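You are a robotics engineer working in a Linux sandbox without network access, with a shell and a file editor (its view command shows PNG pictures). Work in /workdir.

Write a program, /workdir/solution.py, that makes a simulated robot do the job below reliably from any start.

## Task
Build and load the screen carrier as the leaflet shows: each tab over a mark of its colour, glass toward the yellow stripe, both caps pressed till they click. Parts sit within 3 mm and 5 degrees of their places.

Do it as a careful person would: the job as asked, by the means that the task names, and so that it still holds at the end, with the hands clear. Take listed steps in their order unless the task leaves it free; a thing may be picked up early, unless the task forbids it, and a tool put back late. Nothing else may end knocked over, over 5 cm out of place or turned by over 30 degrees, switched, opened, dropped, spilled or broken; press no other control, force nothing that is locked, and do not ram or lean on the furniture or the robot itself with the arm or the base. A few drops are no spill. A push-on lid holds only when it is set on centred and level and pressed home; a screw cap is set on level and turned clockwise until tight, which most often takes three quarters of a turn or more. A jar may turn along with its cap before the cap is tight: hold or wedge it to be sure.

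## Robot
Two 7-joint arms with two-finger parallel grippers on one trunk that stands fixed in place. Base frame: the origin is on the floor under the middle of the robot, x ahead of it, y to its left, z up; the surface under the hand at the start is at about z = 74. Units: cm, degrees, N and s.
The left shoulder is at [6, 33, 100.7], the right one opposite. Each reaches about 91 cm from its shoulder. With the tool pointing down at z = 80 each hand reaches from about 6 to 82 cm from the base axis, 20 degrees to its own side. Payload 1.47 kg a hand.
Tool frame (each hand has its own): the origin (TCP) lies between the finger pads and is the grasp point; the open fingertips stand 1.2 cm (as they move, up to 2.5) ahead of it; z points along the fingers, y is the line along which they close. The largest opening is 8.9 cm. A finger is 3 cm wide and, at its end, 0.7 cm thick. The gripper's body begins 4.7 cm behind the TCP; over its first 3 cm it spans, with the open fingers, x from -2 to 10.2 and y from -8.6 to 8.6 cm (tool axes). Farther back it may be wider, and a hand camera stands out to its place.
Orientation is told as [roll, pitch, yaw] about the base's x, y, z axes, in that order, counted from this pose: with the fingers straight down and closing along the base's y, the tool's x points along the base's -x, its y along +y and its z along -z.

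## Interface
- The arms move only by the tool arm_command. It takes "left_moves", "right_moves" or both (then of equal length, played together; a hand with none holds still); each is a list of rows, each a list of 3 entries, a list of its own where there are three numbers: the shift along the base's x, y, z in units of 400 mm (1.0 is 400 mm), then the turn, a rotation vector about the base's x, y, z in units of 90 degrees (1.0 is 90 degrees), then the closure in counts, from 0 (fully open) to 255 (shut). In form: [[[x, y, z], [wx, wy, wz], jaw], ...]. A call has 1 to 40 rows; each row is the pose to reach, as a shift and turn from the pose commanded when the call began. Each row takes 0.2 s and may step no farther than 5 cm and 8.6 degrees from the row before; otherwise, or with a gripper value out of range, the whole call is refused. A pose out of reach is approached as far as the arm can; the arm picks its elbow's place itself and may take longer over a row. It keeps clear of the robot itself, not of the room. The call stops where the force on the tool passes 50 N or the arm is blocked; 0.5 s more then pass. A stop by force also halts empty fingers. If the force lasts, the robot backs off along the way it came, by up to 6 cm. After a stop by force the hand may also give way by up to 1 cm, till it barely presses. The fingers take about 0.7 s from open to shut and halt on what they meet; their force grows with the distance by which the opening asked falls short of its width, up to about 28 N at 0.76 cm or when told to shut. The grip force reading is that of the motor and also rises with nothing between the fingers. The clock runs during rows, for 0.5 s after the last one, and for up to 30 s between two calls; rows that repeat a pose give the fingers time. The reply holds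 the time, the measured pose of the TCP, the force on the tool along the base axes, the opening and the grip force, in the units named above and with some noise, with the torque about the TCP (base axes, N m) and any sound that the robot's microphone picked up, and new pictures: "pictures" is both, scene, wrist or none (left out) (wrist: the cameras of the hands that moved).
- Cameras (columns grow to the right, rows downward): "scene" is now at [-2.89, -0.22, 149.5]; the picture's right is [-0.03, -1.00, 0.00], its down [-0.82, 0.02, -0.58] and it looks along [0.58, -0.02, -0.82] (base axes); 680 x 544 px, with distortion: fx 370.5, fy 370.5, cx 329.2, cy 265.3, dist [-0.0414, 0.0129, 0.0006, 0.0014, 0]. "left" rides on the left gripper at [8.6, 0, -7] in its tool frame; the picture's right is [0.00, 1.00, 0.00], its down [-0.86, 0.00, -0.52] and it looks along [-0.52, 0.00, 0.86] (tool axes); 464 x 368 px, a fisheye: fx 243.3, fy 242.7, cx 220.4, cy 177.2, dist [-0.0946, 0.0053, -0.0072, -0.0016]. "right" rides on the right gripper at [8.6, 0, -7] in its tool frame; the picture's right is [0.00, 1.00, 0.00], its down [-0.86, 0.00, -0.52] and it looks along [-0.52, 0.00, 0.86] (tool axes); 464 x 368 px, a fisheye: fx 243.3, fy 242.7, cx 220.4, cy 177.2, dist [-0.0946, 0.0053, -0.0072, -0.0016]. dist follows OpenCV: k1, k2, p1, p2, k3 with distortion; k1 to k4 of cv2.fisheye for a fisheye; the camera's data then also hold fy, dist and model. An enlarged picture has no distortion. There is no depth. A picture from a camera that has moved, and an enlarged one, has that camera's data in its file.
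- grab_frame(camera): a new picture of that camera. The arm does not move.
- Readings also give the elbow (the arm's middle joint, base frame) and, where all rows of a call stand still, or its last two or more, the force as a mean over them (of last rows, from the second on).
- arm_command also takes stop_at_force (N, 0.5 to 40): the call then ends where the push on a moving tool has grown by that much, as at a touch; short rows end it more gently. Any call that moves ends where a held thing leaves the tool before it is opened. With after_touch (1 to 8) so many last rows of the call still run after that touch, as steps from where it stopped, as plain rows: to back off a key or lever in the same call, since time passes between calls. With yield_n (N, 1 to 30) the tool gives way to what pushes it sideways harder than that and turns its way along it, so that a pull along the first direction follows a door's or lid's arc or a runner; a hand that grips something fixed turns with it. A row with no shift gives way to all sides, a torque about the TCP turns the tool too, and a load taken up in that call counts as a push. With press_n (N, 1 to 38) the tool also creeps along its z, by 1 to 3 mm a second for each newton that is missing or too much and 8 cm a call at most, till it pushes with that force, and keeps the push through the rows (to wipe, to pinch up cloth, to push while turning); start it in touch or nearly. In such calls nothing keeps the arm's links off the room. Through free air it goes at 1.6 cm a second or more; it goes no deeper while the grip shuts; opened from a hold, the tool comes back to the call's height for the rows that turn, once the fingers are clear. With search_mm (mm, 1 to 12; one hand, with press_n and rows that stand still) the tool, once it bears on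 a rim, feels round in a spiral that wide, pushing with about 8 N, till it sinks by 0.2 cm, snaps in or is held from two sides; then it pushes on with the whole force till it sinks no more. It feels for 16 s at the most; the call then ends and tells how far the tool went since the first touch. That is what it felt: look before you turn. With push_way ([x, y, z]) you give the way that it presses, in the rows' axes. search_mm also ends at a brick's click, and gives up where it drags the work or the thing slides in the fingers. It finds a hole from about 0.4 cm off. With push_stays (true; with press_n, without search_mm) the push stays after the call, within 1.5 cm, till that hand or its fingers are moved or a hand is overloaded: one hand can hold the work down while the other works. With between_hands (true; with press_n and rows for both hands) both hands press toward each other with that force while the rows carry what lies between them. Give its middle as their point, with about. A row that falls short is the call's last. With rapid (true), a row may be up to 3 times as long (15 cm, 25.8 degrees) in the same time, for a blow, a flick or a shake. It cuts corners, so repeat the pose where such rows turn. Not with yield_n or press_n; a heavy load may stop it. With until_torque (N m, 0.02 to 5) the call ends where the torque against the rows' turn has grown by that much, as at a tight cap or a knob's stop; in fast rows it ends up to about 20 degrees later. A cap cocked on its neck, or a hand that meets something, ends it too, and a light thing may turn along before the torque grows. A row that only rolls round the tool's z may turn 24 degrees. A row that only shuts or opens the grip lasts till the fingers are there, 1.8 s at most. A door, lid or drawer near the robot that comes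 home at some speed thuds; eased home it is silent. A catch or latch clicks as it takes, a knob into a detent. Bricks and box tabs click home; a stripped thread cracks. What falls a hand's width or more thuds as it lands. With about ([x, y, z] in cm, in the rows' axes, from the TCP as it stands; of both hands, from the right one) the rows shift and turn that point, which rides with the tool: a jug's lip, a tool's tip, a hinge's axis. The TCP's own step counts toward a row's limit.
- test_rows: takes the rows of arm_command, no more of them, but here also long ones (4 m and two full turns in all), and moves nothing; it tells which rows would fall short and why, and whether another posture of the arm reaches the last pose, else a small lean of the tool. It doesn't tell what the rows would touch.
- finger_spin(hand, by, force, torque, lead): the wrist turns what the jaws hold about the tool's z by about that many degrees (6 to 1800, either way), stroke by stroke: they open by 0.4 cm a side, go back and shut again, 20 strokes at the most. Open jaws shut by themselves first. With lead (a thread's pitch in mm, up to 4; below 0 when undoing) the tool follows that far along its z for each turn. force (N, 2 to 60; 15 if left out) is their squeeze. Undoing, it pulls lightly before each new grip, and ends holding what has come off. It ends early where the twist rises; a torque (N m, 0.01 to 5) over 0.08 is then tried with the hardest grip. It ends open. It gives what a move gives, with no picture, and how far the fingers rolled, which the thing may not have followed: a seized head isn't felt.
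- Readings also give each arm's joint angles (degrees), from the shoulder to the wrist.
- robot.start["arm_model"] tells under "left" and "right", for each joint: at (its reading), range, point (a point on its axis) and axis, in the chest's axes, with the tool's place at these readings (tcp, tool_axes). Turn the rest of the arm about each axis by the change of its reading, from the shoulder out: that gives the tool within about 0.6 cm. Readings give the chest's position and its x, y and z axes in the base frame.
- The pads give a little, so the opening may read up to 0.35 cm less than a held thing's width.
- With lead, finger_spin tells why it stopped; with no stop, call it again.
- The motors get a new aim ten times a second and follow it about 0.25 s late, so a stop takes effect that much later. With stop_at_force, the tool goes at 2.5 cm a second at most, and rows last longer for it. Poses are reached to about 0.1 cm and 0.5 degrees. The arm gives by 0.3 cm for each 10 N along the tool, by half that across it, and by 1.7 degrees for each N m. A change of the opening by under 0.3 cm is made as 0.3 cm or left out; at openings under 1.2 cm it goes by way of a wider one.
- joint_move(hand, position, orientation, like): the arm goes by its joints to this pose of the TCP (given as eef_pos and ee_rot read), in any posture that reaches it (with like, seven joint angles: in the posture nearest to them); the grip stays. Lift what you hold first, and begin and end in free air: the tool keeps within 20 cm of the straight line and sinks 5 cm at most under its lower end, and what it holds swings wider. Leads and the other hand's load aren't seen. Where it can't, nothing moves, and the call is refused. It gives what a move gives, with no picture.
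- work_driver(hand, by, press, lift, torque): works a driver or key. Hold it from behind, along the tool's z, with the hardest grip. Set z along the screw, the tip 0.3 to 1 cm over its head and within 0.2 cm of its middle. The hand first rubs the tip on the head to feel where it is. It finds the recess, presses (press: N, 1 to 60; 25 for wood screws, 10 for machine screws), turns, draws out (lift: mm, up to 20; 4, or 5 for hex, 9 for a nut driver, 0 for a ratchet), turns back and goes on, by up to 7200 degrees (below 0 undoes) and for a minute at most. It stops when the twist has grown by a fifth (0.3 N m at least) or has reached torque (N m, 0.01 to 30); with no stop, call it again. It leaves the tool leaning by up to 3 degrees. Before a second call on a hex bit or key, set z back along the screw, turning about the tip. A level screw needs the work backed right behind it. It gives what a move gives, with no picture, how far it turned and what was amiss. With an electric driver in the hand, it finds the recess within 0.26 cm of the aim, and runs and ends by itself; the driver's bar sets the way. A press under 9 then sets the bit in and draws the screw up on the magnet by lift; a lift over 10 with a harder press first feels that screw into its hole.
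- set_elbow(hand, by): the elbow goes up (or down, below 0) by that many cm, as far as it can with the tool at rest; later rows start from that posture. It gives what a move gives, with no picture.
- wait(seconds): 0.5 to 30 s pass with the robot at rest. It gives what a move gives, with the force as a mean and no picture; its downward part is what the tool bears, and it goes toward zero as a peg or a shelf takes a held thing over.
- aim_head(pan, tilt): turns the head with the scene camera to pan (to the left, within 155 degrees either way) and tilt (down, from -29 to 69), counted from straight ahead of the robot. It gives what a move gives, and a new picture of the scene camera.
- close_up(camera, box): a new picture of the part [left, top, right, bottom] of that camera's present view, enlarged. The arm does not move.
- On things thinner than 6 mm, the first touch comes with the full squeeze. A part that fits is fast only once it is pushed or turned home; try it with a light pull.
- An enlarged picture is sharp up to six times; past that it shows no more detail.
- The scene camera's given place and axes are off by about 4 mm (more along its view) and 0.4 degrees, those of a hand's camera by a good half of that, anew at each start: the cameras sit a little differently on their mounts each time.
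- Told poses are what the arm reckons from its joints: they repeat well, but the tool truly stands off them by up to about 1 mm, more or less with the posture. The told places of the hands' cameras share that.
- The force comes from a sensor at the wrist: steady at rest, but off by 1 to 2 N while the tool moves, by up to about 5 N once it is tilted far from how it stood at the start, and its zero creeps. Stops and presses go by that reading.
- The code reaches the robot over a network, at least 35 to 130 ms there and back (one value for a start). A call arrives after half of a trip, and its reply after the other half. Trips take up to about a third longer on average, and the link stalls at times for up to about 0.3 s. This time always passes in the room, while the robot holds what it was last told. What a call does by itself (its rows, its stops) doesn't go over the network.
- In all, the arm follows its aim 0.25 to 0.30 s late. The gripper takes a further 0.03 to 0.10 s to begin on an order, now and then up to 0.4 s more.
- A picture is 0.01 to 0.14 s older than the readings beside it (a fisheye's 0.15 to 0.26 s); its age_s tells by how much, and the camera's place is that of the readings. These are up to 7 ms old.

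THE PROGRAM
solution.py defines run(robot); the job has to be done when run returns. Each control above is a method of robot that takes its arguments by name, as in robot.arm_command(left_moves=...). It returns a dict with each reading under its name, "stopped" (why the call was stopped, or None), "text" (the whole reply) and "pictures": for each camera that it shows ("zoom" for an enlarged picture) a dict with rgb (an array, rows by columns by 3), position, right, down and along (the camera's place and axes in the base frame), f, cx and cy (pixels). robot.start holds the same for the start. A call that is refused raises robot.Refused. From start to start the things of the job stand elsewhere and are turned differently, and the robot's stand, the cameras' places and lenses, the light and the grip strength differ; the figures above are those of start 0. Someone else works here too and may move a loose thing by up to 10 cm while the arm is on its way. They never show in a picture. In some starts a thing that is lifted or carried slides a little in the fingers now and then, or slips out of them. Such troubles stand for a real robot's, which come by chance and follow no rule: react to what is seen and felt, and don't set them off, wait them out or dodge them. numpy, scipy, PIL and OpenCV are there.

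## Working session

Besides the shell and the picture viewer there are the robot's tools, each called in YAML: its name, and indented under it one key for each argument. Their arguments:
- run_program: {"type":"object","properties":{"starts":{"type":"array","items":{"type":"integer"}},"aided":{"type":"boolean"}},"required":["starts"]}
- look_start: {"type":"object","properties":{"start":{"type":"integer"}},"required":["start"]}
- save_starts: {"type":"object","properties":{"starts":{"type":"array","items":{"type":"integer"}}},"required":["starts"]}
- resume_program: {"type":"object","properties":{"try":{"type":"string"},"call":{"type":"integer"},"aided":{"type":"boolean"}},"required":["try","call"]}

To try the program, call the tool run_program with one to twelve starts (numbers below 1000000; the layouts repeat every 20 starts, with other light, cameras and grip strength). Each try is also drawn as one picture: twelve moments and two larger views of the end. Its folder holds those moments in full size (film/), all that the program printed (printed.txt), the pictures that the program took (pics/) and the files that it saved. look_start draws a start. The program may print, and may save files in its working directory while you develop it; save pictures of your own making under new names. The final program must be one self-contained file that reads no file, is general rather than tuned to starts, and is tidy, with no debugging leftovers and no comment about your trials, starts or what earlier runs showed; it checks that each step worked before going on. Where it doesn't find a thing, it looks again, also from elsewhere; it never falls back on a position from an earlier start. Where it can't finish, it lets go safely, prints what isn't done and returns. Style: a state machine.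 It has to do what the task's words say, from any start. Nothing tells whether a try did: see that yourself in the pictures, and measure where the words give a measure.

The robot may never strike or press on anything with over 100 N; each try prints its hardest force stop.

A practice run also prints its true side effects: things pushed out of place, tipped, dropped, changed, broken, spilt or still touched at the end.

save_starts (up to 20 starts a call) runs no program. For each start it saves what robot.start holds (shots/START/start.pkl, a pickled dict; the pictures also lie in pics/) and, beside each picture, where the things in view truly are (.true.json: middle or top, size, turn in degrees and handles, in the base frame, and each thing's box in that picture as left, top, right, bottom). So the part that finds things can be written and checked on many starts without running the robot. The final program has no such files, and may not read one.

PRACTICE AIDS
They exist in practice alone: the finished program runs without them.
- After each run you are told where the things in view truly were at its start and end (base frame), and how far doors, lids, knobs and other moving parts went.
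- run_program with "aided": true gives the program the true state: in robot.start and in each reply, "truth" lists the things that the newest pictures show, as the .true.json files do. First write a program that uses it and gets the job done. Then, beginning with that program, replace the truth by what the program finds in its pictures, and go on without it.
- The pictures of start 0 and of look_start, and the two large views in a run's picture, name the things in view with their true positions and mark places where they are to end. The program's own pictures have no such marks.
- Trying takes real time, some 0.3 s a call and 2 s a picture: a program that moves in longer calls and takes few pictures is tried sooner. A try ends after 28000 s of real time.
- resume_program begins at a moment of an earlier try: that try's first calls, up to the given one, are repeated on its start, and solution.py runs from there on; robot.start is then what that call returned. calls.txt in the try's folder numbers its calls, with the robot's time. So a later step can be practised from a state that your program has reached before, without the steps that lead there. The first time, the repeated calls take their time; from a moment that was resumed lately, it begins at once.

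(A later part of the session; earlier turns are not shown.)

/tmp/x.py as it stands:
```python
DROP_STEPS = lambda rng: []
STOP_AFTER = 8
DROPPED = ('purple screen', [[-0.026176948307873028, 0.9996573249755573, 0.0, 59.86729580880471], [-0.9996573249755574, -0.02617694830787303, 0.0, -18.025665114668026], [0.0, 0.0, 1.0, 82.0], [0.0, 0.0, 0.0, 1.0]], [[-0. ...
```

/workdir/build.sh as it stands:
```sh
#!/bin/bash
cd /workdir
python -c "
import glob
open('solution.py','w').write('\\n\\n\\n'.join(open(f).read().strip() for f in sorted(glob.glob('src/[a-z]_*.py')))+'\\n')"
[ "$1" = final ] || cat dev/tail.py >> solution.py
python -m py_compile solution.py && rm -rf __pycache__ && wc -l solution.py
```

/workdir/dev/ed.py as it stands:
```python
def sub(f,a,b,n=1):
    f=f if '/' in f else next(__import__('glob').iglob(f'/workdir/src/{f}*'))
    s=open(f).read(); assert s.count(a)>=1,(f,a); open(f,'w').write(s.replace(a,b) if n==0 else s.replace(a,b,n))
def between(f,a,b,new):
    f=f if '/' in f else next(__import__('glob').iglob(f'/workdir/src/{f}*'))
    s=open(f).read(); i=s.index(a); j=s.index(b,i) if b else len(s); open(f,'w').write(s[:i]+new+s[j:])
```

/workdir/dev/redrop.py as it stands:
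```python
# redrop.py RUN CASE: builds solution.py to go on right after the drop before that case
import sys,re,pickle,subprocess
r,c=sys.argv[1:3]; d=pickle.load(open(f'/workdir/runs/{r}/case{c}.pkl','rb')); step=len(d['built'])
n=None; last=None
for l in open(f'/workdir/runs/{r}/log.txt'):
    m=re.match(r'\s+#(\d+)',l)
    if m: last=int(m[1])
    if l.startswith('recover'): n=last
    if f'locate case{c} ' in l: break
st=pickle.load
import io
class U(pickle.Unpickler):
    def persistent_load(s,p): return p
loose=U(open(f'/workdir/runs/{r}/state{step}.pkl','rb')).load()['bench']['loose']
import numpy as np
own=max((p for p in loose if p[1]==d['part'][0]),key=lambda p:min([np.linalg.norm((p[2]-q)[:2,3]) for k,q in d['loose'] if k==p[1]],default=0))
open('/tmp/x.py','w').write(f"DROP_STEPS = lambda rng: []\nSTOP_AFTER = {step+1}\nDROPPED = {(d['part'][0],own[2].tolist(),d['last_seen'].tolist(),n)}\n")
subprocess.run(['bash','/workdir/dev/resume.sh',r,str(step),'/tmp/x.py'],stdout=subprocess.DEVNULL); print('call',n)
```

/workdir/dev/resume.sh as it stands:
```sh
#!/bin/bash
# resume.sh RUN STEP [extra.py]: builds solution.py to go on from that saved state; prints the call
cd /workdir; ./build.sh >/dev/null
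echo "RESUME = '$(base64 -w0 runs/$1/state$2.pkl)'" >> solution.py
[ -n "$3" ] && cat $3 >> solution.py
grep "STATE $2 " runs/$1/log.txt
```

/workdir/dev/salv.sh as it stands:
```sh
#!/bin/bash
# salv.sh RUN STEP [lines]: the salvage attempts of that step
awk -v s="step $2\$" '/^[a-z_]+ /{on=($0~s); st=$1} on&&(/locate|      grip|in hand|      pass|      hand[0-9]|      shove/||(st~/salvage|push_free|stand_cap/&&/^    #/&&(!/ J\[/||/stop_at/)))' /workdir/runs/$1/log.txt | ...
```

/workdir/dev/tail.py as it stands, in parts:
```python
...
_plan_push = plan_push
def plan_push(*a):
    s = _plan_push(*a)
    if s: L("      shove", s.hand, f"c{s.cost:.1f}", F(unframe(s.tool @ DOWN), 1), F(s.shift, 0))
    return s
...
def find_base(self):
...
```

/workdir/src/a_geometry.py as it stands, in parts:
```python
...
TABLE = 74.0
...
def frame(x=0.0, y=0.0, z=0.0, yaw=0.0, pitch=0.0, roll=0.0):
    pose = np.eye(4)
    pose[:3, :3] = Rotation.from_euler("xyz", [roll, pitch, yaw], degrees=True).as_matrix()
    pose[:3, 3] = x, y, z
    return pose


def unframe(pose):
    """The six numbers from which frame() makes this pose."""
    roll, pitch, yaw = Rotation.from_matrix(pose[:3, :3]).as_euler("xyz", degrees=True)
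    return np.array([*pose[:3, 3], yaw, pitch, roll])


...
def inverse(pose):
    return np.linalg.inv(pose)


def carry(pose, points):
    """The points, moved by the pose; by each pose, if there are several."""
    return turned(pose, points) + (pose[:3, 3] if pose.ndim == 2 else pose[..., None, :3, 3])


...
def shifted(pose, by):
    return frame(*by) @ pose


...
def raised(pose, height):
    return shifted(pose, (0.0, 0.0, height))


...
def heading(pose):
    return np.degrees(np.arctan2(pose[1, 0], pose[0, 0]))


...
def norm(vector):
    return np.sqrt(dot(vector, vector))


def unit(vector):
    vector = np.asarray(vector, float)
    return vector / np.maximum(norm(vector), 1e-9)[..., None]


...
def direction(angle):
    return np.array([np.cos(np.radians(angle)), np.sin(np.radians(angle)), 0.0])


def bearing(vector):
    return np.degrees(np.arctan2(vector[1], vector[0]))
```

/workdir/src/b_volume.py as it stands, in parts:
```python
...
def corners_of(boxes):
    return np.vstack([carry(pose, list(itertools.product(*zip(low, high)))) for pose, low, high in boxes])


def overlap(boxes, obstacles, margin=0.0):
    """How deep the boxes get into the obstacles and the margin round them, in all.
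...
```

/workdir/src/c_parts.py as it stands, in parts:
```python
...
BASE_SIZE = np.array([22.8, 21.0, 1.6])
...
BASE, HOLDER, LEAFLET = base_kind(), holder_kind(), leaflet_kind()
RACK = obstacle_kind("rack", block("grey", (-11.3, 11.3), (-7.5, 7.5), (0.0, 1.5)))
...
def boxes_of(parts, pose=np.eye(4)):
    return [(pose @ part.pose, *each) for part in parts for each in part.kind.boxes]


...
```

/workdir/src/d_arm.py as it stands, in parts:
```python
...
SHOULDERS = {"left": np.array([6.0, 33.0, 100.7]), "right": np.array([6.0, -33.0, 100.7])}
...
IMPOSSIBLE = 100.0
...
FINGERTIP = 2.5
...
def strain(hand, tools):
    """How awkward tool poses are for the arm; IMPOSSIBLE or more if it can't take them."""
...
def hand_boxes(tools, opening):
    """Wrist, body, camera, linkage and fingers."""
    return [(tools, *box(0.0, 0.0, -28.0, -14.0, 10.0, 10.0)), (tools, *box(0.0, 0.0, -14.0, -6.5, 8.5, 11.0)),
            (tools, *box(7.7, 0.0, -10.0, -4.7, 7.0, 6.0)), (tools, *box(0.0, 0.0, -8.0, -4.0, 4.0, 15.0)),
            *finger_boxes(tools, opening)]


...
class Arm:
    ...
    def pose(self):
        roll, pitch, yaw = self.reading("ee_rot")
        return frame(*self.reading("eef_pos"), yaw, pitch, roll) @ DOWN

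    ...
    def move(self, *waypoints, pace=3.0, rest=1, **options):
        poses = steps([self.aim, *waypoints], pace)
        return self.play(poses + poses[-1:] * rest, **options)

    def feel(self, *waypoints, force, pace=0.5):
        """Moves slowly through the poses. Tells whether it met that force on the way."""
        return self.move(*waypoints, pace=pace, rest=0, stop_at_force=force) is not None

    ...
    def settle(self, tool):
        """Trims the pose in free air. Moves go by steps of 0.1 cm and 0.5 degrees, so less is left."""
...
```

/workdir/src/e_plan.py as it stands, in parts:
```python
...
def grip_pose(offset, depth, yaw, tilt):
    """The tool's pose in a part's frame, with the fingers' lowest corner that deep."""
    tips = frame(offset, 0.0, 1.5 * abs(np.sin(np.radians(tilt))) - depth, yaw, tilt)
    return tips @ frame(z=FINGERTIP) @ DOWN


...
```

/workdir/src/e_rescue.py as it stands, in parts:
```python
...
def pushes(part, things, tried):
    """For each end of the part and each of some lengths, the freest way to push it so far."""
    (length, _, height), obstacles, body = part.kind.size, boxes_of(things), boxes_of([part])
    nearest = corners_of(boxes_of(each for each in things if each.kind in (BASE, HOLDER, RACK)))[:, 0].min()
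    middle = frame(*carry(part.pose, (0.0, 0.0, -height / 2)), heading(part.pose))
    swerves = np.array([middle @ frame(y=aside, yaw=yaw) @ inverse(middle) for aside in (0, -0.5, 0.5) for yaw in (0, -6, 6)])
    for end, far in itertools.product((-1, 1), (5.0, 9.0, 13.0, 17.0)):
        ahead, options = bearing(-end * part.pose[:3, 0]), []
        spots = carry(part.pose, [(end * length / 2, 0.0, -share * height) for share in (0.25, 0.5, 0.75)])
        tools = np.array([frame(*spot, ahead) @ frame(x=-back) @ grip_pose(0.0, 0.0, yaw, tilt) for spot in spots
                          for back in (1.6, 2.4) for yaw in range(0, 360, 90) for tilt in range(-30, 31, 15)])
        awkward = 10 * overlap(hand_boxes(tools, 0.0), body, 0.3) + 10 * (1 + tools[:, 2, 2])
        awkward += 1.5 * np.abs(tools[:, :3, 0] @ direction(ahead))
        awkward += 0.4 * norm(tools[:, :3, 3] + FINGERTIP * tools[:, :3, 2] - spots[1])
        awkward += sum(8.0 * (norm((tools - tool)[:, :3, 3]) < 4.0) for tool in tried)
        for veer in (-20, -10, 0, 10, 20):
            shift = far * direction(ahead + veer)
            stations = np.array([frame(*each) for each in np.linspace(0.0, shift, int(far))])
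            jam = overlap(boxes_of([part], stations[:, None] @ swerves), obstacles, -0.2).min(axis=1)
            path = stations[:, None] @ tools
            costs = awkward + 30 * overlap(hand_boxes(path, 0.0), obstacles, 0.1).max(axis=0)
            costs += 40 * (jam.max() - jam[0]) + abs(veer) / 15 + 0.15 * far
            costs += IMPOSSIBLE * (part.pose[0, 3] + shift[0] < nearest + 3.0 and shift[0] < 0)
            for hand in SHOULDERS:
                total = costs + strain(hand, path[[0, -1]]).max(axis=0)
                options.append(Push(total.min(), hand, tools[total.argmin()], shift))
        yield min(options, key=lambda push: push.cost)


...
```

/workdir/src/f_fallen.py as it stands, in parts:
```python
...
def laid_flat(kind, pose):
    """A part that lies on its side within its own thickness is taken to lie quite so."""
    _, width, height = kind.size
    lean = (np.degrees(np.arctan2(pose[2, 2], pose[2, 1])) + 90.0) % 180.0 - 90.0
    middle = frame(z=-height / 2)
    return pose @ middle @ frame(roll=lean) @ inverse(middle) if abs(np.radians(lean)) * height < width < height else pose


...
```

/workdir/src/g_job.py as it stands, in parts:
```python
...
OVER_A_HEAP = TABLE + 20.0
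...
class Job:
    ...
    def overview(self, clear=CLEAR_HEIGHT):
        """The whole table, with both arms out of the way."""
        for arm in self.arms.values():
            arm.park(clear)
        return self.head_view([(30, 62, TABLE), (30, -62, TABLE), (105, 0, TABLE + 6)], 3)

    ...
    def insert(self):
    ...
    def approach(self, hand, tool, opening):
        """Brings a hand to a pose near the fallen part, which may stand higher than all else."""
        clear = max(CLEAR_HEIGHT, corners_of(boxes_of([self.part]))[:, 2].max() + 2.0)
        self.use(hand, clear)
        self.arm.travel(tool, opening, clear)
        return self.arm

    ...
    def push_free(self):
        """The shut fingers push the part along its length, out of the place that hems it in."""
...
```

```bash
cd /workdir && cat src/c_parts.py
```

```text
# ---------------------------------------------------------------- the things

SLOTS = np.linspace(-7.2, 7.2, 7)
SLOT_COLOURS = ["green"] * 3 + ["purple"] * 2 + ["red"] * 2
TAB_PLACES = {"green": 5.6, "purple": 3.0, "red": -5.0}
TAB_HEIGHTS = {"green": 1.3, "purple": 1.5, "red": 1.7}
HOLDER_SLOTS = np.linspace(-8.7, 8.7, 7)
PIN_SPACING = 9.4
GROOVE = 8.6
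LEAFLET_LEAN = frame(pitch=35.0)
BASE_SIZE = np.array([22.8, 21.0, 1.6])


def box(x, y, low, high, length, width):
    return np.array([x - length / 2, y - width / 2, low]), np.array([x + length / 2, y + width / 2, high])


def grips(offsets, tilts):
    return list(itertools.product(offsets, (0, 180), tilts))


@dataclass(eq=False)
class Kind:
    """The looks of a kind of part and the ways to handle it."""
    name: str
    size: tuple             # length, width and height of its body
    rest: float             # height of its top over the table, where it waits
    patches: list           # for searching by colour
    edges: np.ndarray       # for fitting, seen from above
    blocks: list            # its shape in colours, the most telling last, for finding it however it lies
    extras: list = field(default_factory=list)      # boxes of what stands out from the body
    depth: float = 0.0      # how far the fingers reach down past its top
    openings: tuple = ()    # of the fingers, to take it and to let it go
    entry: float = 0.0      # how far it slides into its seat
    grips: list = field(default_factory=list)       # offset along it, yaw and tilt of the hand
    turns: tuple = (0,)     # about its upright axis, that leave it the same
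    least: float = 0.6      # score from which a search takes it for found

    @property
    def is_screen(self):
        return self in SCREENS.values()

    @property
    def tab(self):
        """Where along a screen its tab stands."""
        return TAB_PLACES[self.name.split()[0]]

    @property
    def headings(self):
        """Those that a search has to try."""
        return [0] if self is CAP else range(0, 360 // len(self.turns), 2)

    @property
    def boxes(self):
        length, width, height = self.size
        return [box(0, 0, -height, 0, length, width)] * (height > 0) + self.extras

    @cached_property
    def skin(self):
        return skin_of(self.blocks)

    @cached_property
    def contour(self):
        return contour_of(self.blocks)


class Drum(Kind):
    """A round part with a hole in its bottom."""

    def rim(self, z, share=1.0):
        return circle(0.0, 0.0, z * self.size[2], share * self.size[0] / 2 - 0.015, 16)

    @cached_property
    def skin(self):
        samples = [(point, unit(point * (1, 1, 0))) for z in (-0.15, -0.38, -0.62, -0.85) for point in self.rim(z)]
        samples += [(point, (0, 0, 1 + 2 * z)) for z in (0, -1) for share in (0.55, 0.85) for point in self.rim(z, share)]
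        return np.array([[*point, *normal, 0.15, TINTS.index(tint)]
                         for tint in ("plain", "white") for point, normal in samples])

    @cached_property
    def contour(self):
        top, bottom = self.rim(0), self.rim(-1)
        sides = [outline([top[k - 1], bottom[k - 1], bottom[k], top[k]], "any", normal=unit(top[k - 1] + top[k]))
                 for k in range(len(top))]
        return np.vstack([outline(top, "any"), outline(bottom[::-1], "any", normal=(0, 0, -1)), *sides,
                          outline(self.rim(-1, 0.33), "white", wall=False, normal=(0, 0, -1))])


def base_kind():
    length, width, height = BASE_SIZE
    marks = [(colour, u, TAB_PLACES[colour]) for u, colour in zip(SLOTS, SLOT_COLOURS)]
    patches = [patch(colour, 1.0, u + np.array([-0.4, 0.4]), v + np.array([-1.1, 1.1]), height)
               for colour, u, v in marks]
    patches.append(patch("yellow", 2.0, -10.77, np.linspace(-7, 7, 6), height))
    edges = [outline(rectangle(u, v, height, 1.6, 3.2), colour, wall=False) for colour, u, v in marks]
    edges.append(edge((-10.28, -7.2, height), (-10.28, 7.2, height), "yellow", wall=False))
    edges.append(outline(rectangle(0, 0, height, length, width), "black", spacing=0.7))
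    blocks = [("black", *box(0, 0, 0, height, length, width)), ("yellow", *box(-10.77, 0, 1, height + 0.01, 1.0, 14.4)),
              *((colour, *box(u, v, 1, height + 0.01, 1.6, 3.2)) for colour, u, v in marks)]
    return Kind("base", (length, width, 0.0), 0.0, patches, np.vstack(edges), blocks,
                [box(0, 0, 0, height, length, width)])


def panel_kind():
    mouths = [(-10.1, -8.7), *((u - 0.455, u + 0.455) for u in SLOTS), (8.7, 10.1)]
    edges = [edge((-10.6, -0.55, 0), (10.6, -0.55, 0), "blue"),
             edge((10.6, -0.5, 0), (10.6, 0.25, 0), "blue", spacing=0.15),
             edge((-10.6, 0.25, 0), (-10.6, -0.5, 0), "blue", spacing=0.15)]
    for low, high in mouths:
        edges += [edge((low, -0.08, 0), (low, 0.28, 0), "blue", wall=False),
                  edge((high, 0.28, 0), (high, -0.08, 0), "blue", wall=False)]
    for (_, low), (high, _) in zip(mouths, mouths[1:]):
        edges.append(edge((high, 0.55, -0.45), (low, 0.55, -0.45), "blue"))
    ribs = np.linspace(-8.4, 8.4, 8)
    patches = [patch("blue", 2.0, np.linspace(-10.3, 10.3, 12), -0.3, (0.0, -2.0, -4.5)),
               patch("blue", 1.0, ribs, 0.3, 0.0),
               patch("blue", -1.0, (-11.3, 11.3), -0.2, 0.0),
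               patch("blue", -1.0, ribs, (-1.1, 1.1), 0.0)]
    cuts = np.sort([-10.6, -9.85, -8.95, *(SLOTS - 0.2), *(SLOTS + 0.2), 8.95, 9.85, 10.6])
    blocks = [block("blue", (-10.6, 10.6), (-0.55, -0.05), (-6.6, 0)),
              *(block("blue", rib, (-0.05, 0.55), (-5.5, -0.2)) for rib in cuts.reshape(-1, 2))]
    return Kind("side panel", (21.2, 1.1, 6.6), 7.1, patches, np.vstack(edges), blocks, depth=3.2,
                openings=(2.3, 2.1), entry=1.1, grips=grips((0.0, -2.5, 2.5), (0, 10, 20, 30)))


def rail_kind():
    edges = [outline(rectangle(0, 0, 0, 20.0, 0.81), "orange"),
             edge((10, -0.3, 0), (10, 0.3, 0), "orange", spacing=0.1),
             edge((-10, 0.3, 0), (-10, -0.3, 0), "orange", spacing=0.1)]
    along = np.linspace(-9.6, 9.6, 10)
    patches = [patch("orange", 2.0, along, 0.0, (0.0, -1.0, -2.0)),
               patch("orange", -1.0, (-10.6, 10.6), 0.0, 0.0),
               patch("orange", -1.0, along, (-0.9, 0.9), 0.0)]
    blocks = [block("plain", (-0.3, 0.3), (-0.3, 0.3), (0, 2.1)), block("orange", (-10, 10), (-0.4, 0.4), (-2.05, 0)),
              *(block("orange", foot, (-0.4, 0.4), (-3.5, -2.05)) for foot in ((-10, -8.92), (-8.28, 8.28), (8.92, 10)))]
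    return Kind("cross rail", (20.0, 0.8, 3.5), 4.0, patches, np.vstack(edges), blocks,
                [box(0, 0, 0, 2.1, 0.9, 0.9)], depth=2.2, openings=(2.2, 1.7), entry=1.4,
                grips=grips((1.0, 3.5, 5.5), (0, 10, 20, 30)), turns=(0, 180), least=0.55)


def screen_kind(colour):
    place, top = TAB_PLACES[colour], TAB_HEIGHTS[colour]
    corners = np.array([(place - 1.1, 0.19, 0.1), (place - 1.1, 0.19, top),
                        (place + 1.1, 0.19, top), (place + 1.1, 0.19, 0.1)])
    edges = [edge(*ends[::side], colour, wall=False, spacing=0.2, normal=(0, -side, 0))
             for ends in zip(corners[1:], corners) for side in (-1, 1)]
    patches = [patch(colour, 2.0, place + np.array([-0.7, 0.0, 0.7]), 0.2, (0.3, top - 0.4)),
               patch(colour, -1.0, place + np.array([-1.6, 1.6]), 0.2, (0.3, top - 0.4))]
    blocks = [block("black", (-8.2, 8.2), (-0.15, 0.15), (-7.4, 0)),
              block("plain", (-8.05, 8.05), (-0.16, -0.15), (-7.25, -0.15)),
              block("orange", (-7.25, 3.75), (-0.17, -0.16), (-2.85, -1.55)),
              block(colour, (place - 1.1, place + 1.1), (0.15, 0.19), (-1.25, top))]
    return Kind(f"{colour} screen", (16.4, 0.3, 7.4), 8.0, patches, np.vstack(edges), blocks,
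                [box(place, 0.19, 0, top, 2.2, 0.1)], depth=1.7, openings=(1.5, 0.95), entry=5.5,
                grips=grips((0.0, -0.3, 0.3, -2.0, 2.0), (0, 10, 20)))


def bar_kind():
    edges = [outline(rectangle(0, 0, 0, 22.0, 2.4), "any"),
             edge((11, -1, 0), (11, 1, 0), "any", spacing=0.2),
             edge((-11, 1, 0), (-11, -1, 0), "any", spacing=0.2)]
    edges += [outline(circle(x, 0, 0, 0.515)[::-1], "any", wall=False) for x in (-PIN_SPACING, PIN_SPACING)]
    along = np.linspace(-10.5, 10.5, 8)
    patches = [patch("grey", 3.0, along, (-0.7, 0.7), 0.0),
               patch("table", 1.0, along, (-2.4, 2.4), -0.5),
               patch("grey", -1.0, along, (-2.0, 2.0), -0.5),
               patch("grey", -0.7, (-11.8, 11.8), (-0.5, 0.5), -0.5)]
    blocks = [block("grey", (-11, 11), (-1.2, 1.2), (-1, 0))]
    return Kind("keeper bar", (22.0, 2.4, 1.0), 1.0, patches, np.vstack(edges), blocks, depth=0.88,
                openings=(4.0, 3.1), entry=2.1, grips=grips((-3.0,), (0, 10, 20, 30)), turns=(0, 180), least=0.75)


def cap_kind():
    def ring(tint, weight, radius, z):
        return tint, weight / 8, np.array(circle(0, 0, z, radius, 8))

    patches = [ring("white", 2.0, 0.6, 0.0), ring("white", -1.0, 1.6, 0.0), ring("table", 1.0, 2.4, -0.8)]
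    return Drum("cap", (2.2, 2.2, 1.7), 1.7, patches, outline(circle(0, 0, -0.12, 1.085, 16), "white", wall=False),
                [block("white", (-0.98, 0.98), (-0.98, 0.98), (-1.7, 0))], depth=1.55, openings=(4.0, 3.2), entry=1.1,
                grips=grips((0.0, -0.75, 0.75), (0, 15, 30, 40)), turns=range(0, 360, 15), least=0.88)


def holder_kind():
    """The screens' holder, with x along the screens. Its patches are those of a full one."""
    along = np.linspace(-7.5, 7.5, 5)
    patches = [patch("dark", 3.0, along, HOLDER_SLOTS, 7.8),
               patch("table", -1.0, (-8.6, 8.6), np.linspace(-10.3, 10.3, 5), 2.2),
               patch("table", -1.0, along, (-10.3, 10.3), 2.2),
               patch("dark", -1.0, (-9.4, 9.4), HOLDER_SLOTS, 7.8),
               patch("dark", -1.0, along, (-10.2, 10.2), 7.8),
               patch("table", 1.0, (-10.0, 10.0), np.linspace(-10, 10, 5), 0.0),
               patch("table", 1.0, along, (-11.8, 11.8), 0.0)]
    for colour, place in TAB_PLACES.items():
        tabs = [side * place + x for side in (-1, 1) for x in (-0.8, 0.8)]
        patches += [patch(colour, 5.0, tabs, HOLDER_SLOTS, 8.8),
                    patch(colour, -5.0, tabs, HOLDER_SLOTS + 1.45, 8.8)]
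    return Kind("screen holder", (18.0, 21.5, 0.0), 0.0, patches,
                outline(rectangle(0, 0, 2.2, 18.0, 21.5), "any", spacing=0.7),
                [("white", *box(0, 0, 0, 2.2, 18.0, 21.5))], [box(0, 0, 0, 2.2, 18.0, 21.5)])


def leaflet_kind():
    """The leaflet's board, told by the two large drawings at its foot. It leans back."""
    paper = (-18.0, -14.2, -5.8, -2.0, 2.0, 5.0, 15.5, 18.0)
    patches = [patch("dark", 2.0, 0.0, (-12.5, -11.0, -9.0, -7.5, 9.0, 10.5), (2.2, 4.0, 6.0)),
               patch("dark", -2.0, 0.0, paper, (2.2, 4.0, 6.0)),
               patch("table", -2.0, 0.0, paper, (0.6, 4.0, 6.0)),
               patch("table", 1.0, 0.0, paper, -1.5)]
    patches = [(tint, weight, carry(LEAFLET_LEAN, points).round(2)) for tint, weight, points in patches]
    return Kind("leaflet", (0.0, 42.0, 0.0), 0.0, patches, np.zeros((0, 16)),
                [("any", *box(6.5, 0, 0, 33.0, 10.0, 42.0))], [box(5.0, 0, 0, 33.0, 10.0, 42.0)])


def obstacle_kind(name, *blocks):
    """A thing that is only known as an obstacle; its first block encloses it."""
    return Kind(name, (0.0, 0.0, 0.0), 0.0, [], np.zeros((0, 16)), list(blocks), [blocks[0][1:]])


BASE, HOLDER, LEAFLET = base_kind(), holder_kind(), leaflet_kind()
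RACK = obstacle_kind("rack", block("grey", (-11.3, 11.3), (-7.5, 7.5), (0.0, 1.5)))
GROUND = obstacle_kind("table", block("plain", (-200, 200), (-200, 200), (TABLE - 50, TABLE)),
                       block("table", (38, 100), (-59, 59), (TABLE - 50, TABLE + 0.01)))
PANEL, RAIL, BAR, CAP = panel_kind(), rail_kind(), bar_kind(), cap_kind()
SCREENS = {colour: screen_kind(colour) for colour in TAB_PLACES}


@dataclass(eq=False)
class Part:
    """A part and its pose: in the robot's frame while it is loose, else in that of what bears it."""
    kind: Kind
    pose: np.ndarray


def boxes_of(parts, pose=np.eye(4)):
    return [(pose @ part.pose, *each) for part in parts for each in part.kind.boxes]


def blocks_of(parts):
    return [(part.pose, *each) for part in parts for each in part.kind.blocks]


def edges_of(parts):
    return np.vstack([moved_edges(part.kind.edges, part.pose) for part in parts])


def patches_of(parts):
    return [(tint, weight, carry(part.pose, points).round(2))
            for part in parts for tint, weight, points in part.kind.patches]


def screens_in_holder(picture, holder):
    """Reads each slot's colour and which way its screen faces from the tabs."""
    screens = []
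    for slot, turn, kind in itertools.product(HOLDER_SLOTS, (0, 180), SCREENS.values()):
        pose = frame(0.0, slot, kind.rest, turn)
        tint, _, points = kind.patches[0]
        share = lookup(picture.tint(tint), picture.project(carry(holder @ pose, points))[None]).mean()
        screens.append((share, Part(kind, pose)))
    best = [max(screens[k:k + 6], key=lambda pair: pair[0]) for k in range(0, len(screens), 6)]
    return [part for share, part in best if share > 0.25]


def leaflet_steps():
    """The parts in the leaflet's order, each with its pose in the finished carrier."""
    return ([Part(PANEL, frame(0, 8.35, 7.13, 180)), Part(PANEL, frame(0, -8.35, 7.13))]
            + [Part(RAIL, frame(u, 0, 9.3, 90)) for u in (PIN_SPACING, -PIN_SPACING)]
            + [Part(SCREENS[colour], frame(u, 0, 9.0, 90))
               for u, colour in zip(SLOTS[::-1], SLOT_COLOURS[::-1])]
            + [Part(BAR, frame(0, 0, 10.3))]
            + [Part(CAP, frame(u, 0, 12.0)) for u in (PIN_SPACING, -PIN_SPACING)])
```

```bash
cd /workdir && rm -rf backup/src_ctx9 && cp -r src backup/src_ctx9 && cat dev/ed.py && python - <<'E'
import sys; sys.path.insert(0,'dev')
from ed import *
between('f_fallen','def laid_flat','def stands_free','''def laid_flat(kind, pose):
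    """A thin part that lies on its side, within its own thickness or hardly over the table, is taken to lie quite so."""
    _, width, height = kind.size
    lean = (np.degrees(np.arctan2(pose[2, 2], pose[2, 1])) + 90.0) % 180.0 - 90.0
    middle = frame(z=-height / 2)
    x, y, z, yaw, _, roll = unframe(pose @ middle @ frame(roll=lean))
    if width < height and z < TABLE + width / 2 + 0.45 and abs(lean) < 20.0:
        return frame(x, y, TABLE + width / 2, yaw, 0.0, roll) @ inverse(middle)
    return pose @ middle @ frame(roll=lean) @ inverse(middle) if abs(np.radians(lean)) * height < width < height else pose


''')
between('g_job','    def push_free','    def stand_cap','''    def push_free(self):
        """The shut fingers push the part along its length, out of the place that hems it in."""
        push, self.tried = self.push, [self.push.tool]
        on_table = corners_of(boxes_of([self.part]))[:, 2].max() < TABLE + BASE_SIZE[2]
        arm = self.approach(push.hand, raised(push.tool, 4.0), 0.0)
        arm.settle(arm.aim)
        if arm.feel(raised(push.tool, -1.0 if on_table else -0.4), force=3.5, pace=0.3):
            arm.move(raised(arm.aim, 0.1), rest=0)
        start = arm.pose
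        if (start - push.tool)[2, 3] < 1.0:
            arm.feel(shifted(arm.aim, push.shift + unit(push.shift)), force=7.0 if on_table else 2.0, pace=0.3)
            self.part.pose = shifted(self.part.pose, (arm.pose - start)[:3, 3])
        arm.feel(shifted(arm.aim, -0.6 * unit(push.shift)), raised(arm.aim, 3.0), force=9.0)
        self.bench.find_base(self.overview(OVER_A_HEAP), self.bench.base, 6.0, range(-15, 16, 3))
        return self.recover

''')
E
grep -n "def unframe" -A12 src/a_geometry.py; python dev/redrop.py 031_start64 2
```

```text
def sub(f,a,b,n=1):
    f=f if '/' in f else next(__import__('glob').iglob(f'/workdir/src/{f}*'))
    s=open(f).read(); assert s.count(a)>=1,(f,a); open(f,'w').write(s.replace(a,b) if n==0 else s.replace(a,b,n))
def between(f,a,b,new):
    f=f if '/' in f else next(__import__('glob').iglob(f'/workdir/src/{f}*'))
    s=open(f).read(); i=s.index(a); j=s.index(b,i) if b else len(s); open(f,'w').write(s[:i]+new+s[j:])
42:def unframe(pose):
43-    """The six numbers from which frame() makes this pose."""
44-    roll, pitch, yaw = Rotation.from_matrix(pose[:3, :3]).as_euler("xyz", degrees=True)
45-    return np.array([*pose[:3, 3], yaw, pitch, roll])
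46-
47-
48-def stacked(turns, places):
49-    """Many poses at once."""
50-    poses = np.tile(np.eye(4), (len(turns), 1, 1))
51-    poses[:, :3, :3], poses[:, :3, 3] = turns, places
52-    return poses
53-
54-
call 167
```

resume_program:
  try: "031_start64"
  call: 167
  aided: true

```text
start 64: the program ran to its end; ended at 1080 s after 205 calls; force stops 0; side effects: none; picture: runs/038_start64/film.png
truly, at the start (base frame, cm): carrier base middle [56.5, -5.2, 74.8], turned -75.0 degrees; ribbed side panel middle [62.9, 25.6, 77.8], turned -93.0 degrees; notched cross rail middle [62.6, 18.3, 77.3], turned -3.0 degrees; ribbed side panel middle [62.7, 21.8, 77.8], turned -93.0 degrees; notched cross rail middle [62.4, 14.5, 77.3], turned -3.0 degrees; keeper bar middle [60.9, 41.3, 74.5], turned -97.0 degrees; green-tabbed screen middle [64.0, -32.8, 78.9], turned -85.0 degrees; green-tabbed screen middle [55.4, -33.6, 78.9], turned -85.0 degrees; green-tabbed screen middle [69.8, -32.3, 78.9], turned 95.0 degrees; purple-tabbed screen middle [52.5, -33.8, 79.0], turned -85.0 degrees; purple-tabbed screen middle [61.2, -33.1, 79.0], turned 95.0 degrees; red-tabbed screen middle [58.3, -33.3, 79.1], turned -85.0 degrees; red-tabbed screen middle [66.9, -32.5, 79.1], turned -85.0 degrees; locking cap middle [40.6, -45.7, 74.8], turned 116.0 degrees; locking cap middle [39.8, -26.5, 74.8], turned 18.0 degrees; slotted panel holder middle [62.7, 20.2, 74.7], turned -93.0 degrees
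truly, at the end (base frame, cm): carrier base middle [56.4, -5.0, 74.8], turned -74.0 degrees; ribbed side panel middle [54.2, 3.1, 77.9], turned -74.0 degrees; notched cross rail middle [47.4, -7.5, 82.6], turned -75.0 degrees; ribbed side panel middle [58.6, -13.0, 77.9], turned 106.0 degrees; notched cross rail middle [65.5, -2.4, 82.6], turned 105.0 degrees; keeper bar middle [60.9, 41.3, 74.5], turned -97.0 degrees; green-tabbed screen middle [63.9, -33.1, 78.9], turned -83.0 degrees; green-tabbed screen middle [55.3, -34.1, 78.9], turned -83.0 degrees; green-tabbed screen middle [69.7, -32.5, 78.9], turned 97.0 degrees; purple-tabbed screen middle [54.6, -21.0, 74.1], turned -164.0 degrees; purple-tabbed screen middle [61.0, -33.7, 79.0], turned 97.0 degrees; red-tabbed screen middle [61.0, -3.6, 80.1], turned -75.0 degrees; red-tabbed screen middle [63.3, -3.0, 80.1], turned -75.0 degrees; locking cap middle [40.6, -45.7, 74.8], turned 116.0 degrees; locking cap middle [39.8, -26.5, 74.8], turned 18.0 degrees; slotted screen holder middle [61.0, -33.5, 75.1], turned -83.0 degrees
again: 6 the purple screen cannot be taken up again
again: 6 the purple screen cannot be taken up again
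again: 6 the purple screen cannot be taken up again
again: 6 the purple screen cannot be taken up again
again: 6 the purple screen cannot be taken up again
again: 6 the purple screen cannot be taken up again
again: 6 the purple screen cannot be taken up again
again: 6 the purple screen cannot be taken up again
again: 6 the purple screen cannot be taken up again
again: 6 the purple screen cannot be taken up again
again: 6 the purple screen cannot be taken up again
Stopped because the purple screen cannot be taken up again. Not done: purple screen, purple screen, green screen, green screen, green screen, keeper bar, cap, cap
```

```bash
cd /workdir && bash dev/salv.sh 038_start64 6 70 | grep -v " n1 \| n9 " | cut -c1-130
```

```text
 locate case1 sup 0.81 of 521 at [62.2 -23.0 76.1 13.3 1.4 75.3] truth [-0.19 0.11 -0.12] tilt 77 own 75
 grip right c86.4 span 0.3 ov 8.2 tip [-7.4 -0.1 -3.7] dir [0.9 -0.4 -0.3] at [52.21 -22.26 76.48] [0.8 0.4 -0.5]
 shove right c12.3 [71.8 -17.7 77.7 -76.7 15.0 0.0] [-9 -2 0]
 #181 r n15 [71.77 -17.63 77.34] [0.0 14.9 -77.0] F [0.3 0.5 -0.1] o 0.0 saf3.5 
 #182 r n34 [62.05 -19.98 77.39] [0.0 14.9 -77.0] F [0.5 0.5 -0.1] o 0.0 saf2.0 
 #186 aim_head {'pan': 0.0, 'tilt': 48.0} 
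 locate case2 sup 0.86 of 412 at [61.2 -22.9 74.1 12.6 -0.7 87.8] truth [-0.11 0.08 -0.16] tilt 90 own 88
 grip right c93.5 span 7.4 ov 7.3 tip [6.9 -0.5 -3.7] dir [0.3 -1.0 -0.0] at [66.49 -17.93 76.08] [0.3 0.1 -1.0]
 shove right c29.2 [70.2 -18.3 77.0 102.6 15.0 0.0] [-9 -2 0]
 #202 r n17 [70.15 -18.26 76.81] [0.0 14.9 102.3] F [0.7 -0.4 0.3] o 0.0 saf3.5 row 16 : STOP
 #204 r n34 [60.48 -20.48 77.05] [-0.3 14.9 102.2] F [2.1 0.8 2.9] o 0.0 saf7.0 
 #207 aim_head {'pan': 0.0, 'tilt': 48.0} 
 locate case3 sup 0.80 of 420 at [60.4 -23.0 74.2 13.4 -0.2 87.6] truth [-0.19 0.05 -0.09] tilt 90 own 88
 grip right c119.1 span 7.4 ov 10.2 tip [6.9 -0.5 -3.7] dir [0.3 -1.0 -0.0] at [65.62 -17.97 76.08] [0.3 0.1 -1.0]
 shove right c33.2 [69.3 -18.3 77.0 103.4 15.0 -0.0] [-9 -2 0]
 #221 r n17 [69.33 -18.26 76.81] [-0.1 14.9 103.1] F [0.0 -0.4 0.2] o 0.0 saf3.5 row 16 : STOP
 #223 r n34 [59.67 -20.48 77.08] [-0.4 14.8 103.0] F [2.5 0.4 3.6] o 0.0 saf7.0 
 #226 aim_head {'pan': 0.0, 'tilt': 48.0} 
 locate case4 sup 0.58 of 459 at [59.9 -23.0 74.4 14.3 -1.9 101.5] truth [-0.06 -0.86 0.11] tilt 90 own 101
 grip right c39.1 span 7.4 ov 1.8 tip [6.7 -0.9 -3.7] dir [0.0 -1.0 -0.0] at [65.48 -18.12 76.90] [-0.0 0.2 -1.0]
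 shove right c12.9 [49.2 -20.7 78.0 -75.7 15.0 -0.0] [9 2 0]
 #241 r n15 [49.15 -20.82 77.61] [-0.3 15.0 -76.1] F [0.2 0.3 0.0] o 0.0 saf3.5 
 #242 r n34 [58.83 -18.32 77.62] [-0.3 15.0 -76.0] F [0.6 0.1 0.0] o 0.0 saf2.0 
 #245 aim_head {'pan': 0.0, 'tilt': 48.0} 
 locate case5 sup 0.65 of 493 at [60.3 -22.9 74.5 14.1 -2.7 99.6] truth [-0.51 -0.90 0.07] tilt 90 own 100
 grip right c44.3 span 7.4 ov 2.6 tip [6.7 -0.9 -3.7] dir [0.0 -1.0 -0.0] at [65.87 -18.00 77.05] [0.0 0.2 -1.0]
 shove right c17.9 [69.0 -17.6 78.3 -75.9 15.0 -0.0] [-9 -1 0]
 #260 r n15 [69.07 -17.60 77.99] [-0.2 14.9 -76.1] F [1.0 0.4 0.3] o 0.0 saf3.5 
 #261 r n34 [59.09 -18.40 77.98] [-0.2 14.9 -76.1] F [0.4 0.3 -0.2] o 0.0 saf2.0 
 #265 aim_head {'pan': 0.0, 'tilt': 48.0} 
 locate case6 sup 0.84 of 274 at [60.0 -23.0 74.2 13.2 1.1 90.9] truth [-0.22 -0.13 -0.13] tilt 90 own 91
 grip right c127.1 span 7.4 ov 11.1 tip [6.9 -0.5 -3.7] dir [0.3 -1.0 -0.0] at [65.27 -18.02 76.08] [0.3 0.1 -1.0]
 shove right c32.2 [69.0 -18.4 77.0 103.2 15.0 0.0] [-9 -2 0]
 #281 r n17 [69.02 -18.39 76.82] [-0.1 14.8 103.0] F [-0.1 0.1 0.9] o 0.0 saf3.5 row 16 : STOP
 #283 r n34 [59.31 -20.59 77.07] [-0.3 14.7 103.0] F [1.9 1.0 3.2] o 0.0 saf7.0 
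 #286 aim_head {'pan': 0.0, 'tilt': 48.0} 
 locate case7 sup 0.85 of 376 at [55.8 -23.9 74.1 15.6 -0.4 88.3] truth [-0.22 0.05 -0.08] tilt 90 own 88
 grip left c27.1 span 7.4 ov 0.4 tip [-6.3 -0.0 -3.7] dir [0.5 -0.9 -0.0] at [47.56 -22.32 76.27] [0.5 0.1 -0.9]
 #301 l n15 [47.18 -22.49 77.05] [0.2 30.0 -164.5] F [-2.1 1.0 1.3] o 8.81 saf3.5 row 14 : STOP
 #302 l n2 [47.14 -22.40 77.05] [0.2 29.9 -164.5] F [-1.8 0.3 0.6] o 8.81 
 #303 l n11 [44.80 -23.12 81.31] [0.1 30.0 -164.5] F [-0.6 0.8 -0.1] o 8.81 saf9.0 
 locate case8 sup 0.85 of 388 at [55.9 -23.9 74.1 15.7 -0.4 88.5] truth [-0.25 0.03 -0.13] tilt 90 own 88
 grip left c27.9 span 7.4 ov 0.5 tip [-6.3 -0.0 -3.7] dir [0.5 -0.9 -0.0] at [47.61 -22.38 76.27] [0.5 0.1 -0.9]
 #319 l n15 [47.19 -22.53 77.06] [-0.5 -29.8 15.8] F [-1.6 1.3 0.9] o 8.81 saf3.5 row 13 : STOP
 #320 l n2 [47.21 -22.56 77.10] [0.0 -29.9 15.6] F [-0.5 0.7 0.4] o 8.81 
 #321 l n11 [44.79 -23.19 81.33] [0.1 -29.9 15.5] F [-0.8 0.6 -0.1] o 8.81 saf9.0 
 locate case9 sup 0.84 of 384 at [55.9 -23.9 74.1 15.6 -0.2 88.4] truth [-0.26 0.06 -0.11] tilt 90 own 88
 grip left c35.8 span 7.4 ov 0.5 tip [-6.3 -0.0 -3.7] dir [0.5 -0.9 -0.0] at [47.61 -22.35 76.27] [0.5 0.1 -0.9]
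 shove right c28.6 [64.6 -18.8 77.0 105.6 15.0 0.0] [-5 -0 0]
 #337 r n17 [64.57 -18.78 76.80] [0.1 14.8 105.6] F [-0.1 -0.2 0.7] o 0.0 saf3.5 row 16 : STOP
 #339 r n20 [58.65 -19.39 77.05] [-0.1 14.7 105.5] F [2.2 0.4 3.4] o 0.0 saf7.0 
 #342 aim_head {'pan': 0.0, 'tilt': 48.0} 
 locate case10 sup 0.83 of 386 at [55.6 -23.9 74.2 15.5 -0.2 88.3] truth [-0.18 0.04 -0.14] tilt 90 own 88
 grip left c23.4 span 7.4 ov 0.2 tip [-6.3 -0.0 -3.7] dir [0.5 -0.9 -0.0] at [47.34 -22.38 76.27] [0.5 0.1 -0.9]
 #358 l n15 [46.97 -22.50 76.99] [0.1 30.1 -164.6] F [-1.2 1.4 1.7] o 8.81 saf3.5 row 13 : STOP
 #359 l n2 [46.96 -22.50 77.00] [0.1 30.1 -164.6] F [-0.9 1.3 1.1] o 8.81 
 #360 l n11 [44.62 -23.16 81.36] [0.0 30.1 -164.7] F [-0.4 0.9 -0.4] o 8.81 saf9.0 
```

```bash
cd /workdir && python - <<'E'
import sys; sys.path.insert(0,'dev')
from ed import *
sub('e_rescue','''        awkward += 1.5 * np.abs(tools[:, :3, 0] @ direction(ahead))
''','''        sidewise, raking = np.abs(tools[:, :3, 0] @ direction(ahead)), tools[:, :3, 2] @ direction(ahead) < -0.1
        awkward += IMPOSSIBLE * ~raking if thin else 1.5 * sidewise     # only a finger's corner catches a thin edge
''')
sub('e_rescue','''    middle = frame(*carry(part.pose, (0.0, 0.0, -height / 2)), heading(part.pose))
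''','''    thin = np.ptp(corners_of(body)[:, 2]) < 1.0
    middle = frame(*carry(part.pose, (0.0, 0.0, -height / 2)), heading(part.pose))
''')
sub('g_job','''        if arm.feel(raised(push.tool, -1.0 if on_table else -0.4), force=3.5, pace=0.3):
''','''        if arm.feel(raised(push.tool, -1.0 if on_table else -0.4), force=3.5, pace=0.3) and not on_table:
''')
E
cat dev/t_shove.py; export OMP_NUM_THREADS=1 OPENBLAS_NUM_THREADS=1; ./build.sh; python dev/t_shove.py 038_start64:2 038_start64:7
```

```text
import sys,time,re; sys.path.insert(0,'/workdir/dev')
from cases import *
F=lambda v,n=1:'['+' '.join(f'{x:.{n}f}' for x in np.ravel(v))+']'
def firsts(pats):
    for r in sorted(x for p in pats.split(',') for x in glob.glob(f'/workdir/runs/{p}*')):
        new=False
        for l in open(r+'/log.txt'):
            if 'INJECT' in l or 'left the tool' in l: new=True
            m=re.search(r'locate case(\d+) sup',l)
            if m and new: new=False; yield r.split('/')[-1]+':'+m[1]
if __name__=='__main__':
  for a in [x for a in sys.argv[1:] for x in ([a] if ':' in a else firsts(a))]:
    r,c=a.split(':'); d=load(f'/workdir/runs/{r}/case{c}.pkl'); b=d['bench']; kind=d['kind']
    if d.get('found') is None: continue
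    part=Part(kind,laid_flat(kind,d['found'])); things=b.surroundings(None); goal=b.goal(Part(kind,d['seat'][1]))
    t0=time.time(); h,g=plan_salvage(goal,part.pose,boxes_of(things),[]); t1=time.time()
    s=plan_push(goal,part,things,[],g.costs-3) if g.costs>10 else None
    print(a.replace('start',''),kind.name[:7],f'c{g.costs:.1f} sp{g.spans}',F((g.tools@(0,0,2.5,1))[:3]),F(g.tools[:3,2]),f'{t1-t0:.0f}s',s and f'SHOVE {s.cost:.1f} {s.hand} {F(unframe(s.tool@DOWN),0)} {F(s.shift,0)} {time.time()-t1:.0f}s' or '')
2645 solution.py
038_64:2 purple  c93.5 sp7.4 [6.9 -0.5 -3.7] [0.3 -1.0 -0.0] 1s 
038_64:7 purple  c27.1 sp7.4 [-6.3 -0.0 -3.7] [0.5 -0.9 -0.0] 1s 
```

```bash
cd /workdir && grep -n "def grip_pose" -A10 src/e_plan.py && python - <<'E'
import sys; sys.path.insert(0,'dev')
from ed import *
between('e_rescue','@dataclass\nclass Push','def plan_push','''@dataclass
class Push:
    cost: float
    hand: str
    tool: np.ndarray        # where the fingers start from
    opening: float
    shift: np.ndarray


def pushes(part, things, tried):
    """For each end of the part and each of some lengths, the freest way to push it so far.

    The backs of shut fingers would ride over a thin edge, so that is raked with one finger's pad.
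    """
    (length, _, height), obstacles, body = part.kind.size, boxes_of(things), boxes_of([part])
    opening, lean, turns = (4.0, -10.0, (90, 270)) if np.ptp(corners_of(body)[:, 2]) < 0.6 else (0.0, 0.0, range(0, 360, 90))
    nearest = corners_of(boxes_of(each for each in things if each.kind in (BASE, HOLDER, RACK)))[:, 0].min()
    middle = frame(*carry(part.pose, (0.0, 0.0, -height / 2)), heading(part.pose))
    swerves = np.array([middle @ frame(y=aside, yaw=yaw) @ inverse(middle) for aside in (0, -0.5, 0.5) for yaw in (0, -6, 6)])
    for end, far in itertools.product((-1, 1), (5.0, 9.0, 13.0, 17.0)):
        ahead, options = bearing(-end * part.pose[:3, 0]), []
        spots = carry(part.pose, [(end * length / 2, 0.0, -share * height) for share in (0.25, 0.5, 0.75)])
        tools = np.array([frame(*spot, ahead) @ frame(x=-back, pitch=lean) @ frame(x=opening / 2) @ grip_pose(0.0, 0.0, yaw, tilt)
                          for spot in spots for back in (1.6, 2.4) for yaw in turns for tilt in range(-30, 31, 15)])
        awkward = 10 * overlap(hand_boxes(tools, opening), body, 0.3) + 10 * (1 + tools[:, 2, 2])
        awkward += 1.5 * np.abs(tools[:, :3, 0] @ direction(ahead))
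        awkward += 0.4 * norm(tools[:, :3, 3] + FINGERTIP * tools[:, :3, 2] - spots[1])
        awkward += sum(8.0 * (norm((tools - tool)[:, :3, 3]) < 4.0) for tool in tried)
        for veer in (-20, -10, 0, 10, 20):
            shift = far * direction(ahead + veer)
            stations = np.array([frame(*each) for each in np.linspace(0.0, shift, int(far))])
            jam = overlap(boxes_of([part], stations[:, None] @ swerves), obstacles, -0.2).min(axis=1)
            path = stations[:, None] @ tools
            costs = awkward + 30 * overlap(hand_boxes(path, opening), obstacles, 0.1).max(axis=0)
            costs += 40 * (jam.max() - jam[0]) + abs(veer) / 15 + 0.15 * far
            costs += IMPOSSIBLE * (part.pose[0, 3] + shift[0] < nearest + 3.0 and shift[0] < 0)
            for hand in SHOULDERS:
                total = costs + strain(hand, path[[0, -1]]).max(axis=0)
                options.append(Push(total.min(), hand, tools[total.argmin()], opening, shift))
        yield min(options, key=lambda push: push.cost)


''')
sub('g_job',"raised(push.tool, 4.0), 0.0)","raised(push.tool, 4.0), push.opening)")
sub('g_job',"The shut fingers push","The fingers push")
E
export OMP_NUM_THREADS=1 OPENBLAS_NUM_THREADS=1; ./build.sh; python dev/t_shove.py 038_start64:2 038_start64:7 038_start64:1
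```

```text
8:def grip_pose(offset, depth, yaw, tilt):
9-    """The tool's pose in a part's frame, with the fingers' lowest corner that deep."""
10-    tips = frame(offset, 0.0, 1.5 * abs(np.sin(np.radians(tilt))) - depth, yaw, tilt)
11-    return tips @ frame(z=FINGERTIP) @ DOWN
12-
13-
14-def crowding(tools, opening, obstacles):
15-    """For each tool pose, a cost for coming near the obstacles, and a high one for meeting them."""
16-    hand = hand_boxes(tools, opening)
17-    return overlap(hand, obstacles, 0.8) + 15 * overlap(hand, obstacles, 0.1)
18-
2648 solution.py
038_64:2 purple  c93.5 sp7.4 [6.9 -0.5 -3.7] [0.3 -1.0 -0.0] 1s SHOVE 19.6 right [69 -17 77 -83 29 -12] [-9 -0 0] 4s
038_64:7 purple  c27.1 sp7.4 [-6.3 -0.0 -3.7] [0.5 -0.9 -0.0] 1s SHOVE 17.5 right [63 -19 77 108 15 10] [-5 -0 0] 4s
038_64:1 purple  c86.4 sp0.3 [-7.4 -0.1 -3.7] [0.9 -0.4 -0.3] 1s SHOVE 12.3 right [72 -18 78 -77 15 0] [-9 -2 0] 8s
```

```bash
cd /workdir && python dev/redrop.py 031_start64 2
```

```text
call 167
```

resume_program:
  try: "031_start64"
  call: 167
  aided: true

```text
start 64: the program ran to its end; ended at 964 s after 197 calls; force stops 0; side effects: none; picture: runs/039_start64/film.png
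truly, at the start (base frame, cm): carrier base middle [56.5, -5.2, 74.8], turned -75.0 degrees; ribbed side panel middle [62.9, 25.6, 77.8], turned -93.0 degrees; notched cross rail middle [62.6, 18.3, 77.3], turned -3.0 degrees; ribbed side panel middle [62.7, 21.8, 77.8], turned -93.0 degrees; notched cross rail middle [62.4, 14.5, 77.3], turned -3.0 degrees; keeper bar middle [60.9, 41.3, 74.5], turned -97.0 degrees; green-tabbed screen middle [64.0, -32.8, 78.9], turned -85.0 degrees; green-tabbed screen middle [55.4, -33.6, 78.9], turned -85.0 degrees; green-tabbed screen middle [69.8, -32.3, 78.9], turned 95.0 degrees; purple-tabbed screen middle [52.5, -33.8, 79.0], turned -85.0 degrees; purple-tabbed screen middle [61.2, -33.1, 79.0], turned 95.0 degrees; red-tabbed screen middle [58.3, -33.3, 79.1], turned -85.0 degrees; red-tabbed screen middle [66.9, -32.5, 79.1], turned -85.0 degrees; locking cap middle [40.6, -45.7, 74.8], turned 116.0 degrees; locking cap middle [39.8, -26.5, 74.8], turned 18.0 degrees; slotted panel holder middle [62.7, 20.2, 74.7], turned -93.0 degrees
truly, at the end (base frame, cm): carrier base middle [56.5, -5.0, 74.8], turned -74.0 degrees; ribbed side panel middle [54.3, 3.0, 77.9], turned -74.0 degrees; notched cross rail middle [47.5, -7.6, 82.6], turned -74.0 degrees; ribbed side panel middle [58.7, -13.1, 77.9], turned 106.0 degrees; notched cross rail middle [65.5, -2.5, 82.6], turned 106.0 degrees; keeper bar middle [60.9, 41.3, 74.5], turned -97.0 degrees; green-tabbed screen middle [64.0, -32.9, 78.9], turned -85.0 degrees; green-tabbed screen middle [55.4, -33.7, 78.9], turned -85.0 degrees; green-tabbed screen middle [69.8, -32.3, 78.9], turned 95.0 degrees; purple-tabbed screen middle [58.9, -4.4, 80.0], turned -75.0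 degrees; purple-tabbed screen middle [61.1, -33.3, 79.0], turned 95.0 degrees; red-tabbed screen middle [61.0, -3.6, 80.1], turned -75.0 degrees; red-tabbed screen middle [63.3, -3.0, 80.1], turned -74.0 degrees; locking cap middle [40.6, -45.7, 74.8], turned 116.0 degrees; locking cap middle [39.8, -26.5, 74.8], turned 18.0 degrees; slotted panel holder middle [62.7, 20.2, 74.7], turned -93.0 degrees
again: 6 the purple screen cannot be taken up again
again: 6 the purple screen cannot be taken up again
again: 6 the purple screen cannot be taken up again
again: 6 the purple screen cannot be taken up again
again: 6 the purple screen cannot be taken up again
again: 6 the purple screen cannot be taken up again
again: 6 the purple screen cannot be taken up again
again: 6 the purple screen cannot be taken up again
again: 6 the hands cannot pass the purple screen on
again: 6 the purple screen does not go in
again: 6 the purple screen does not go in
```

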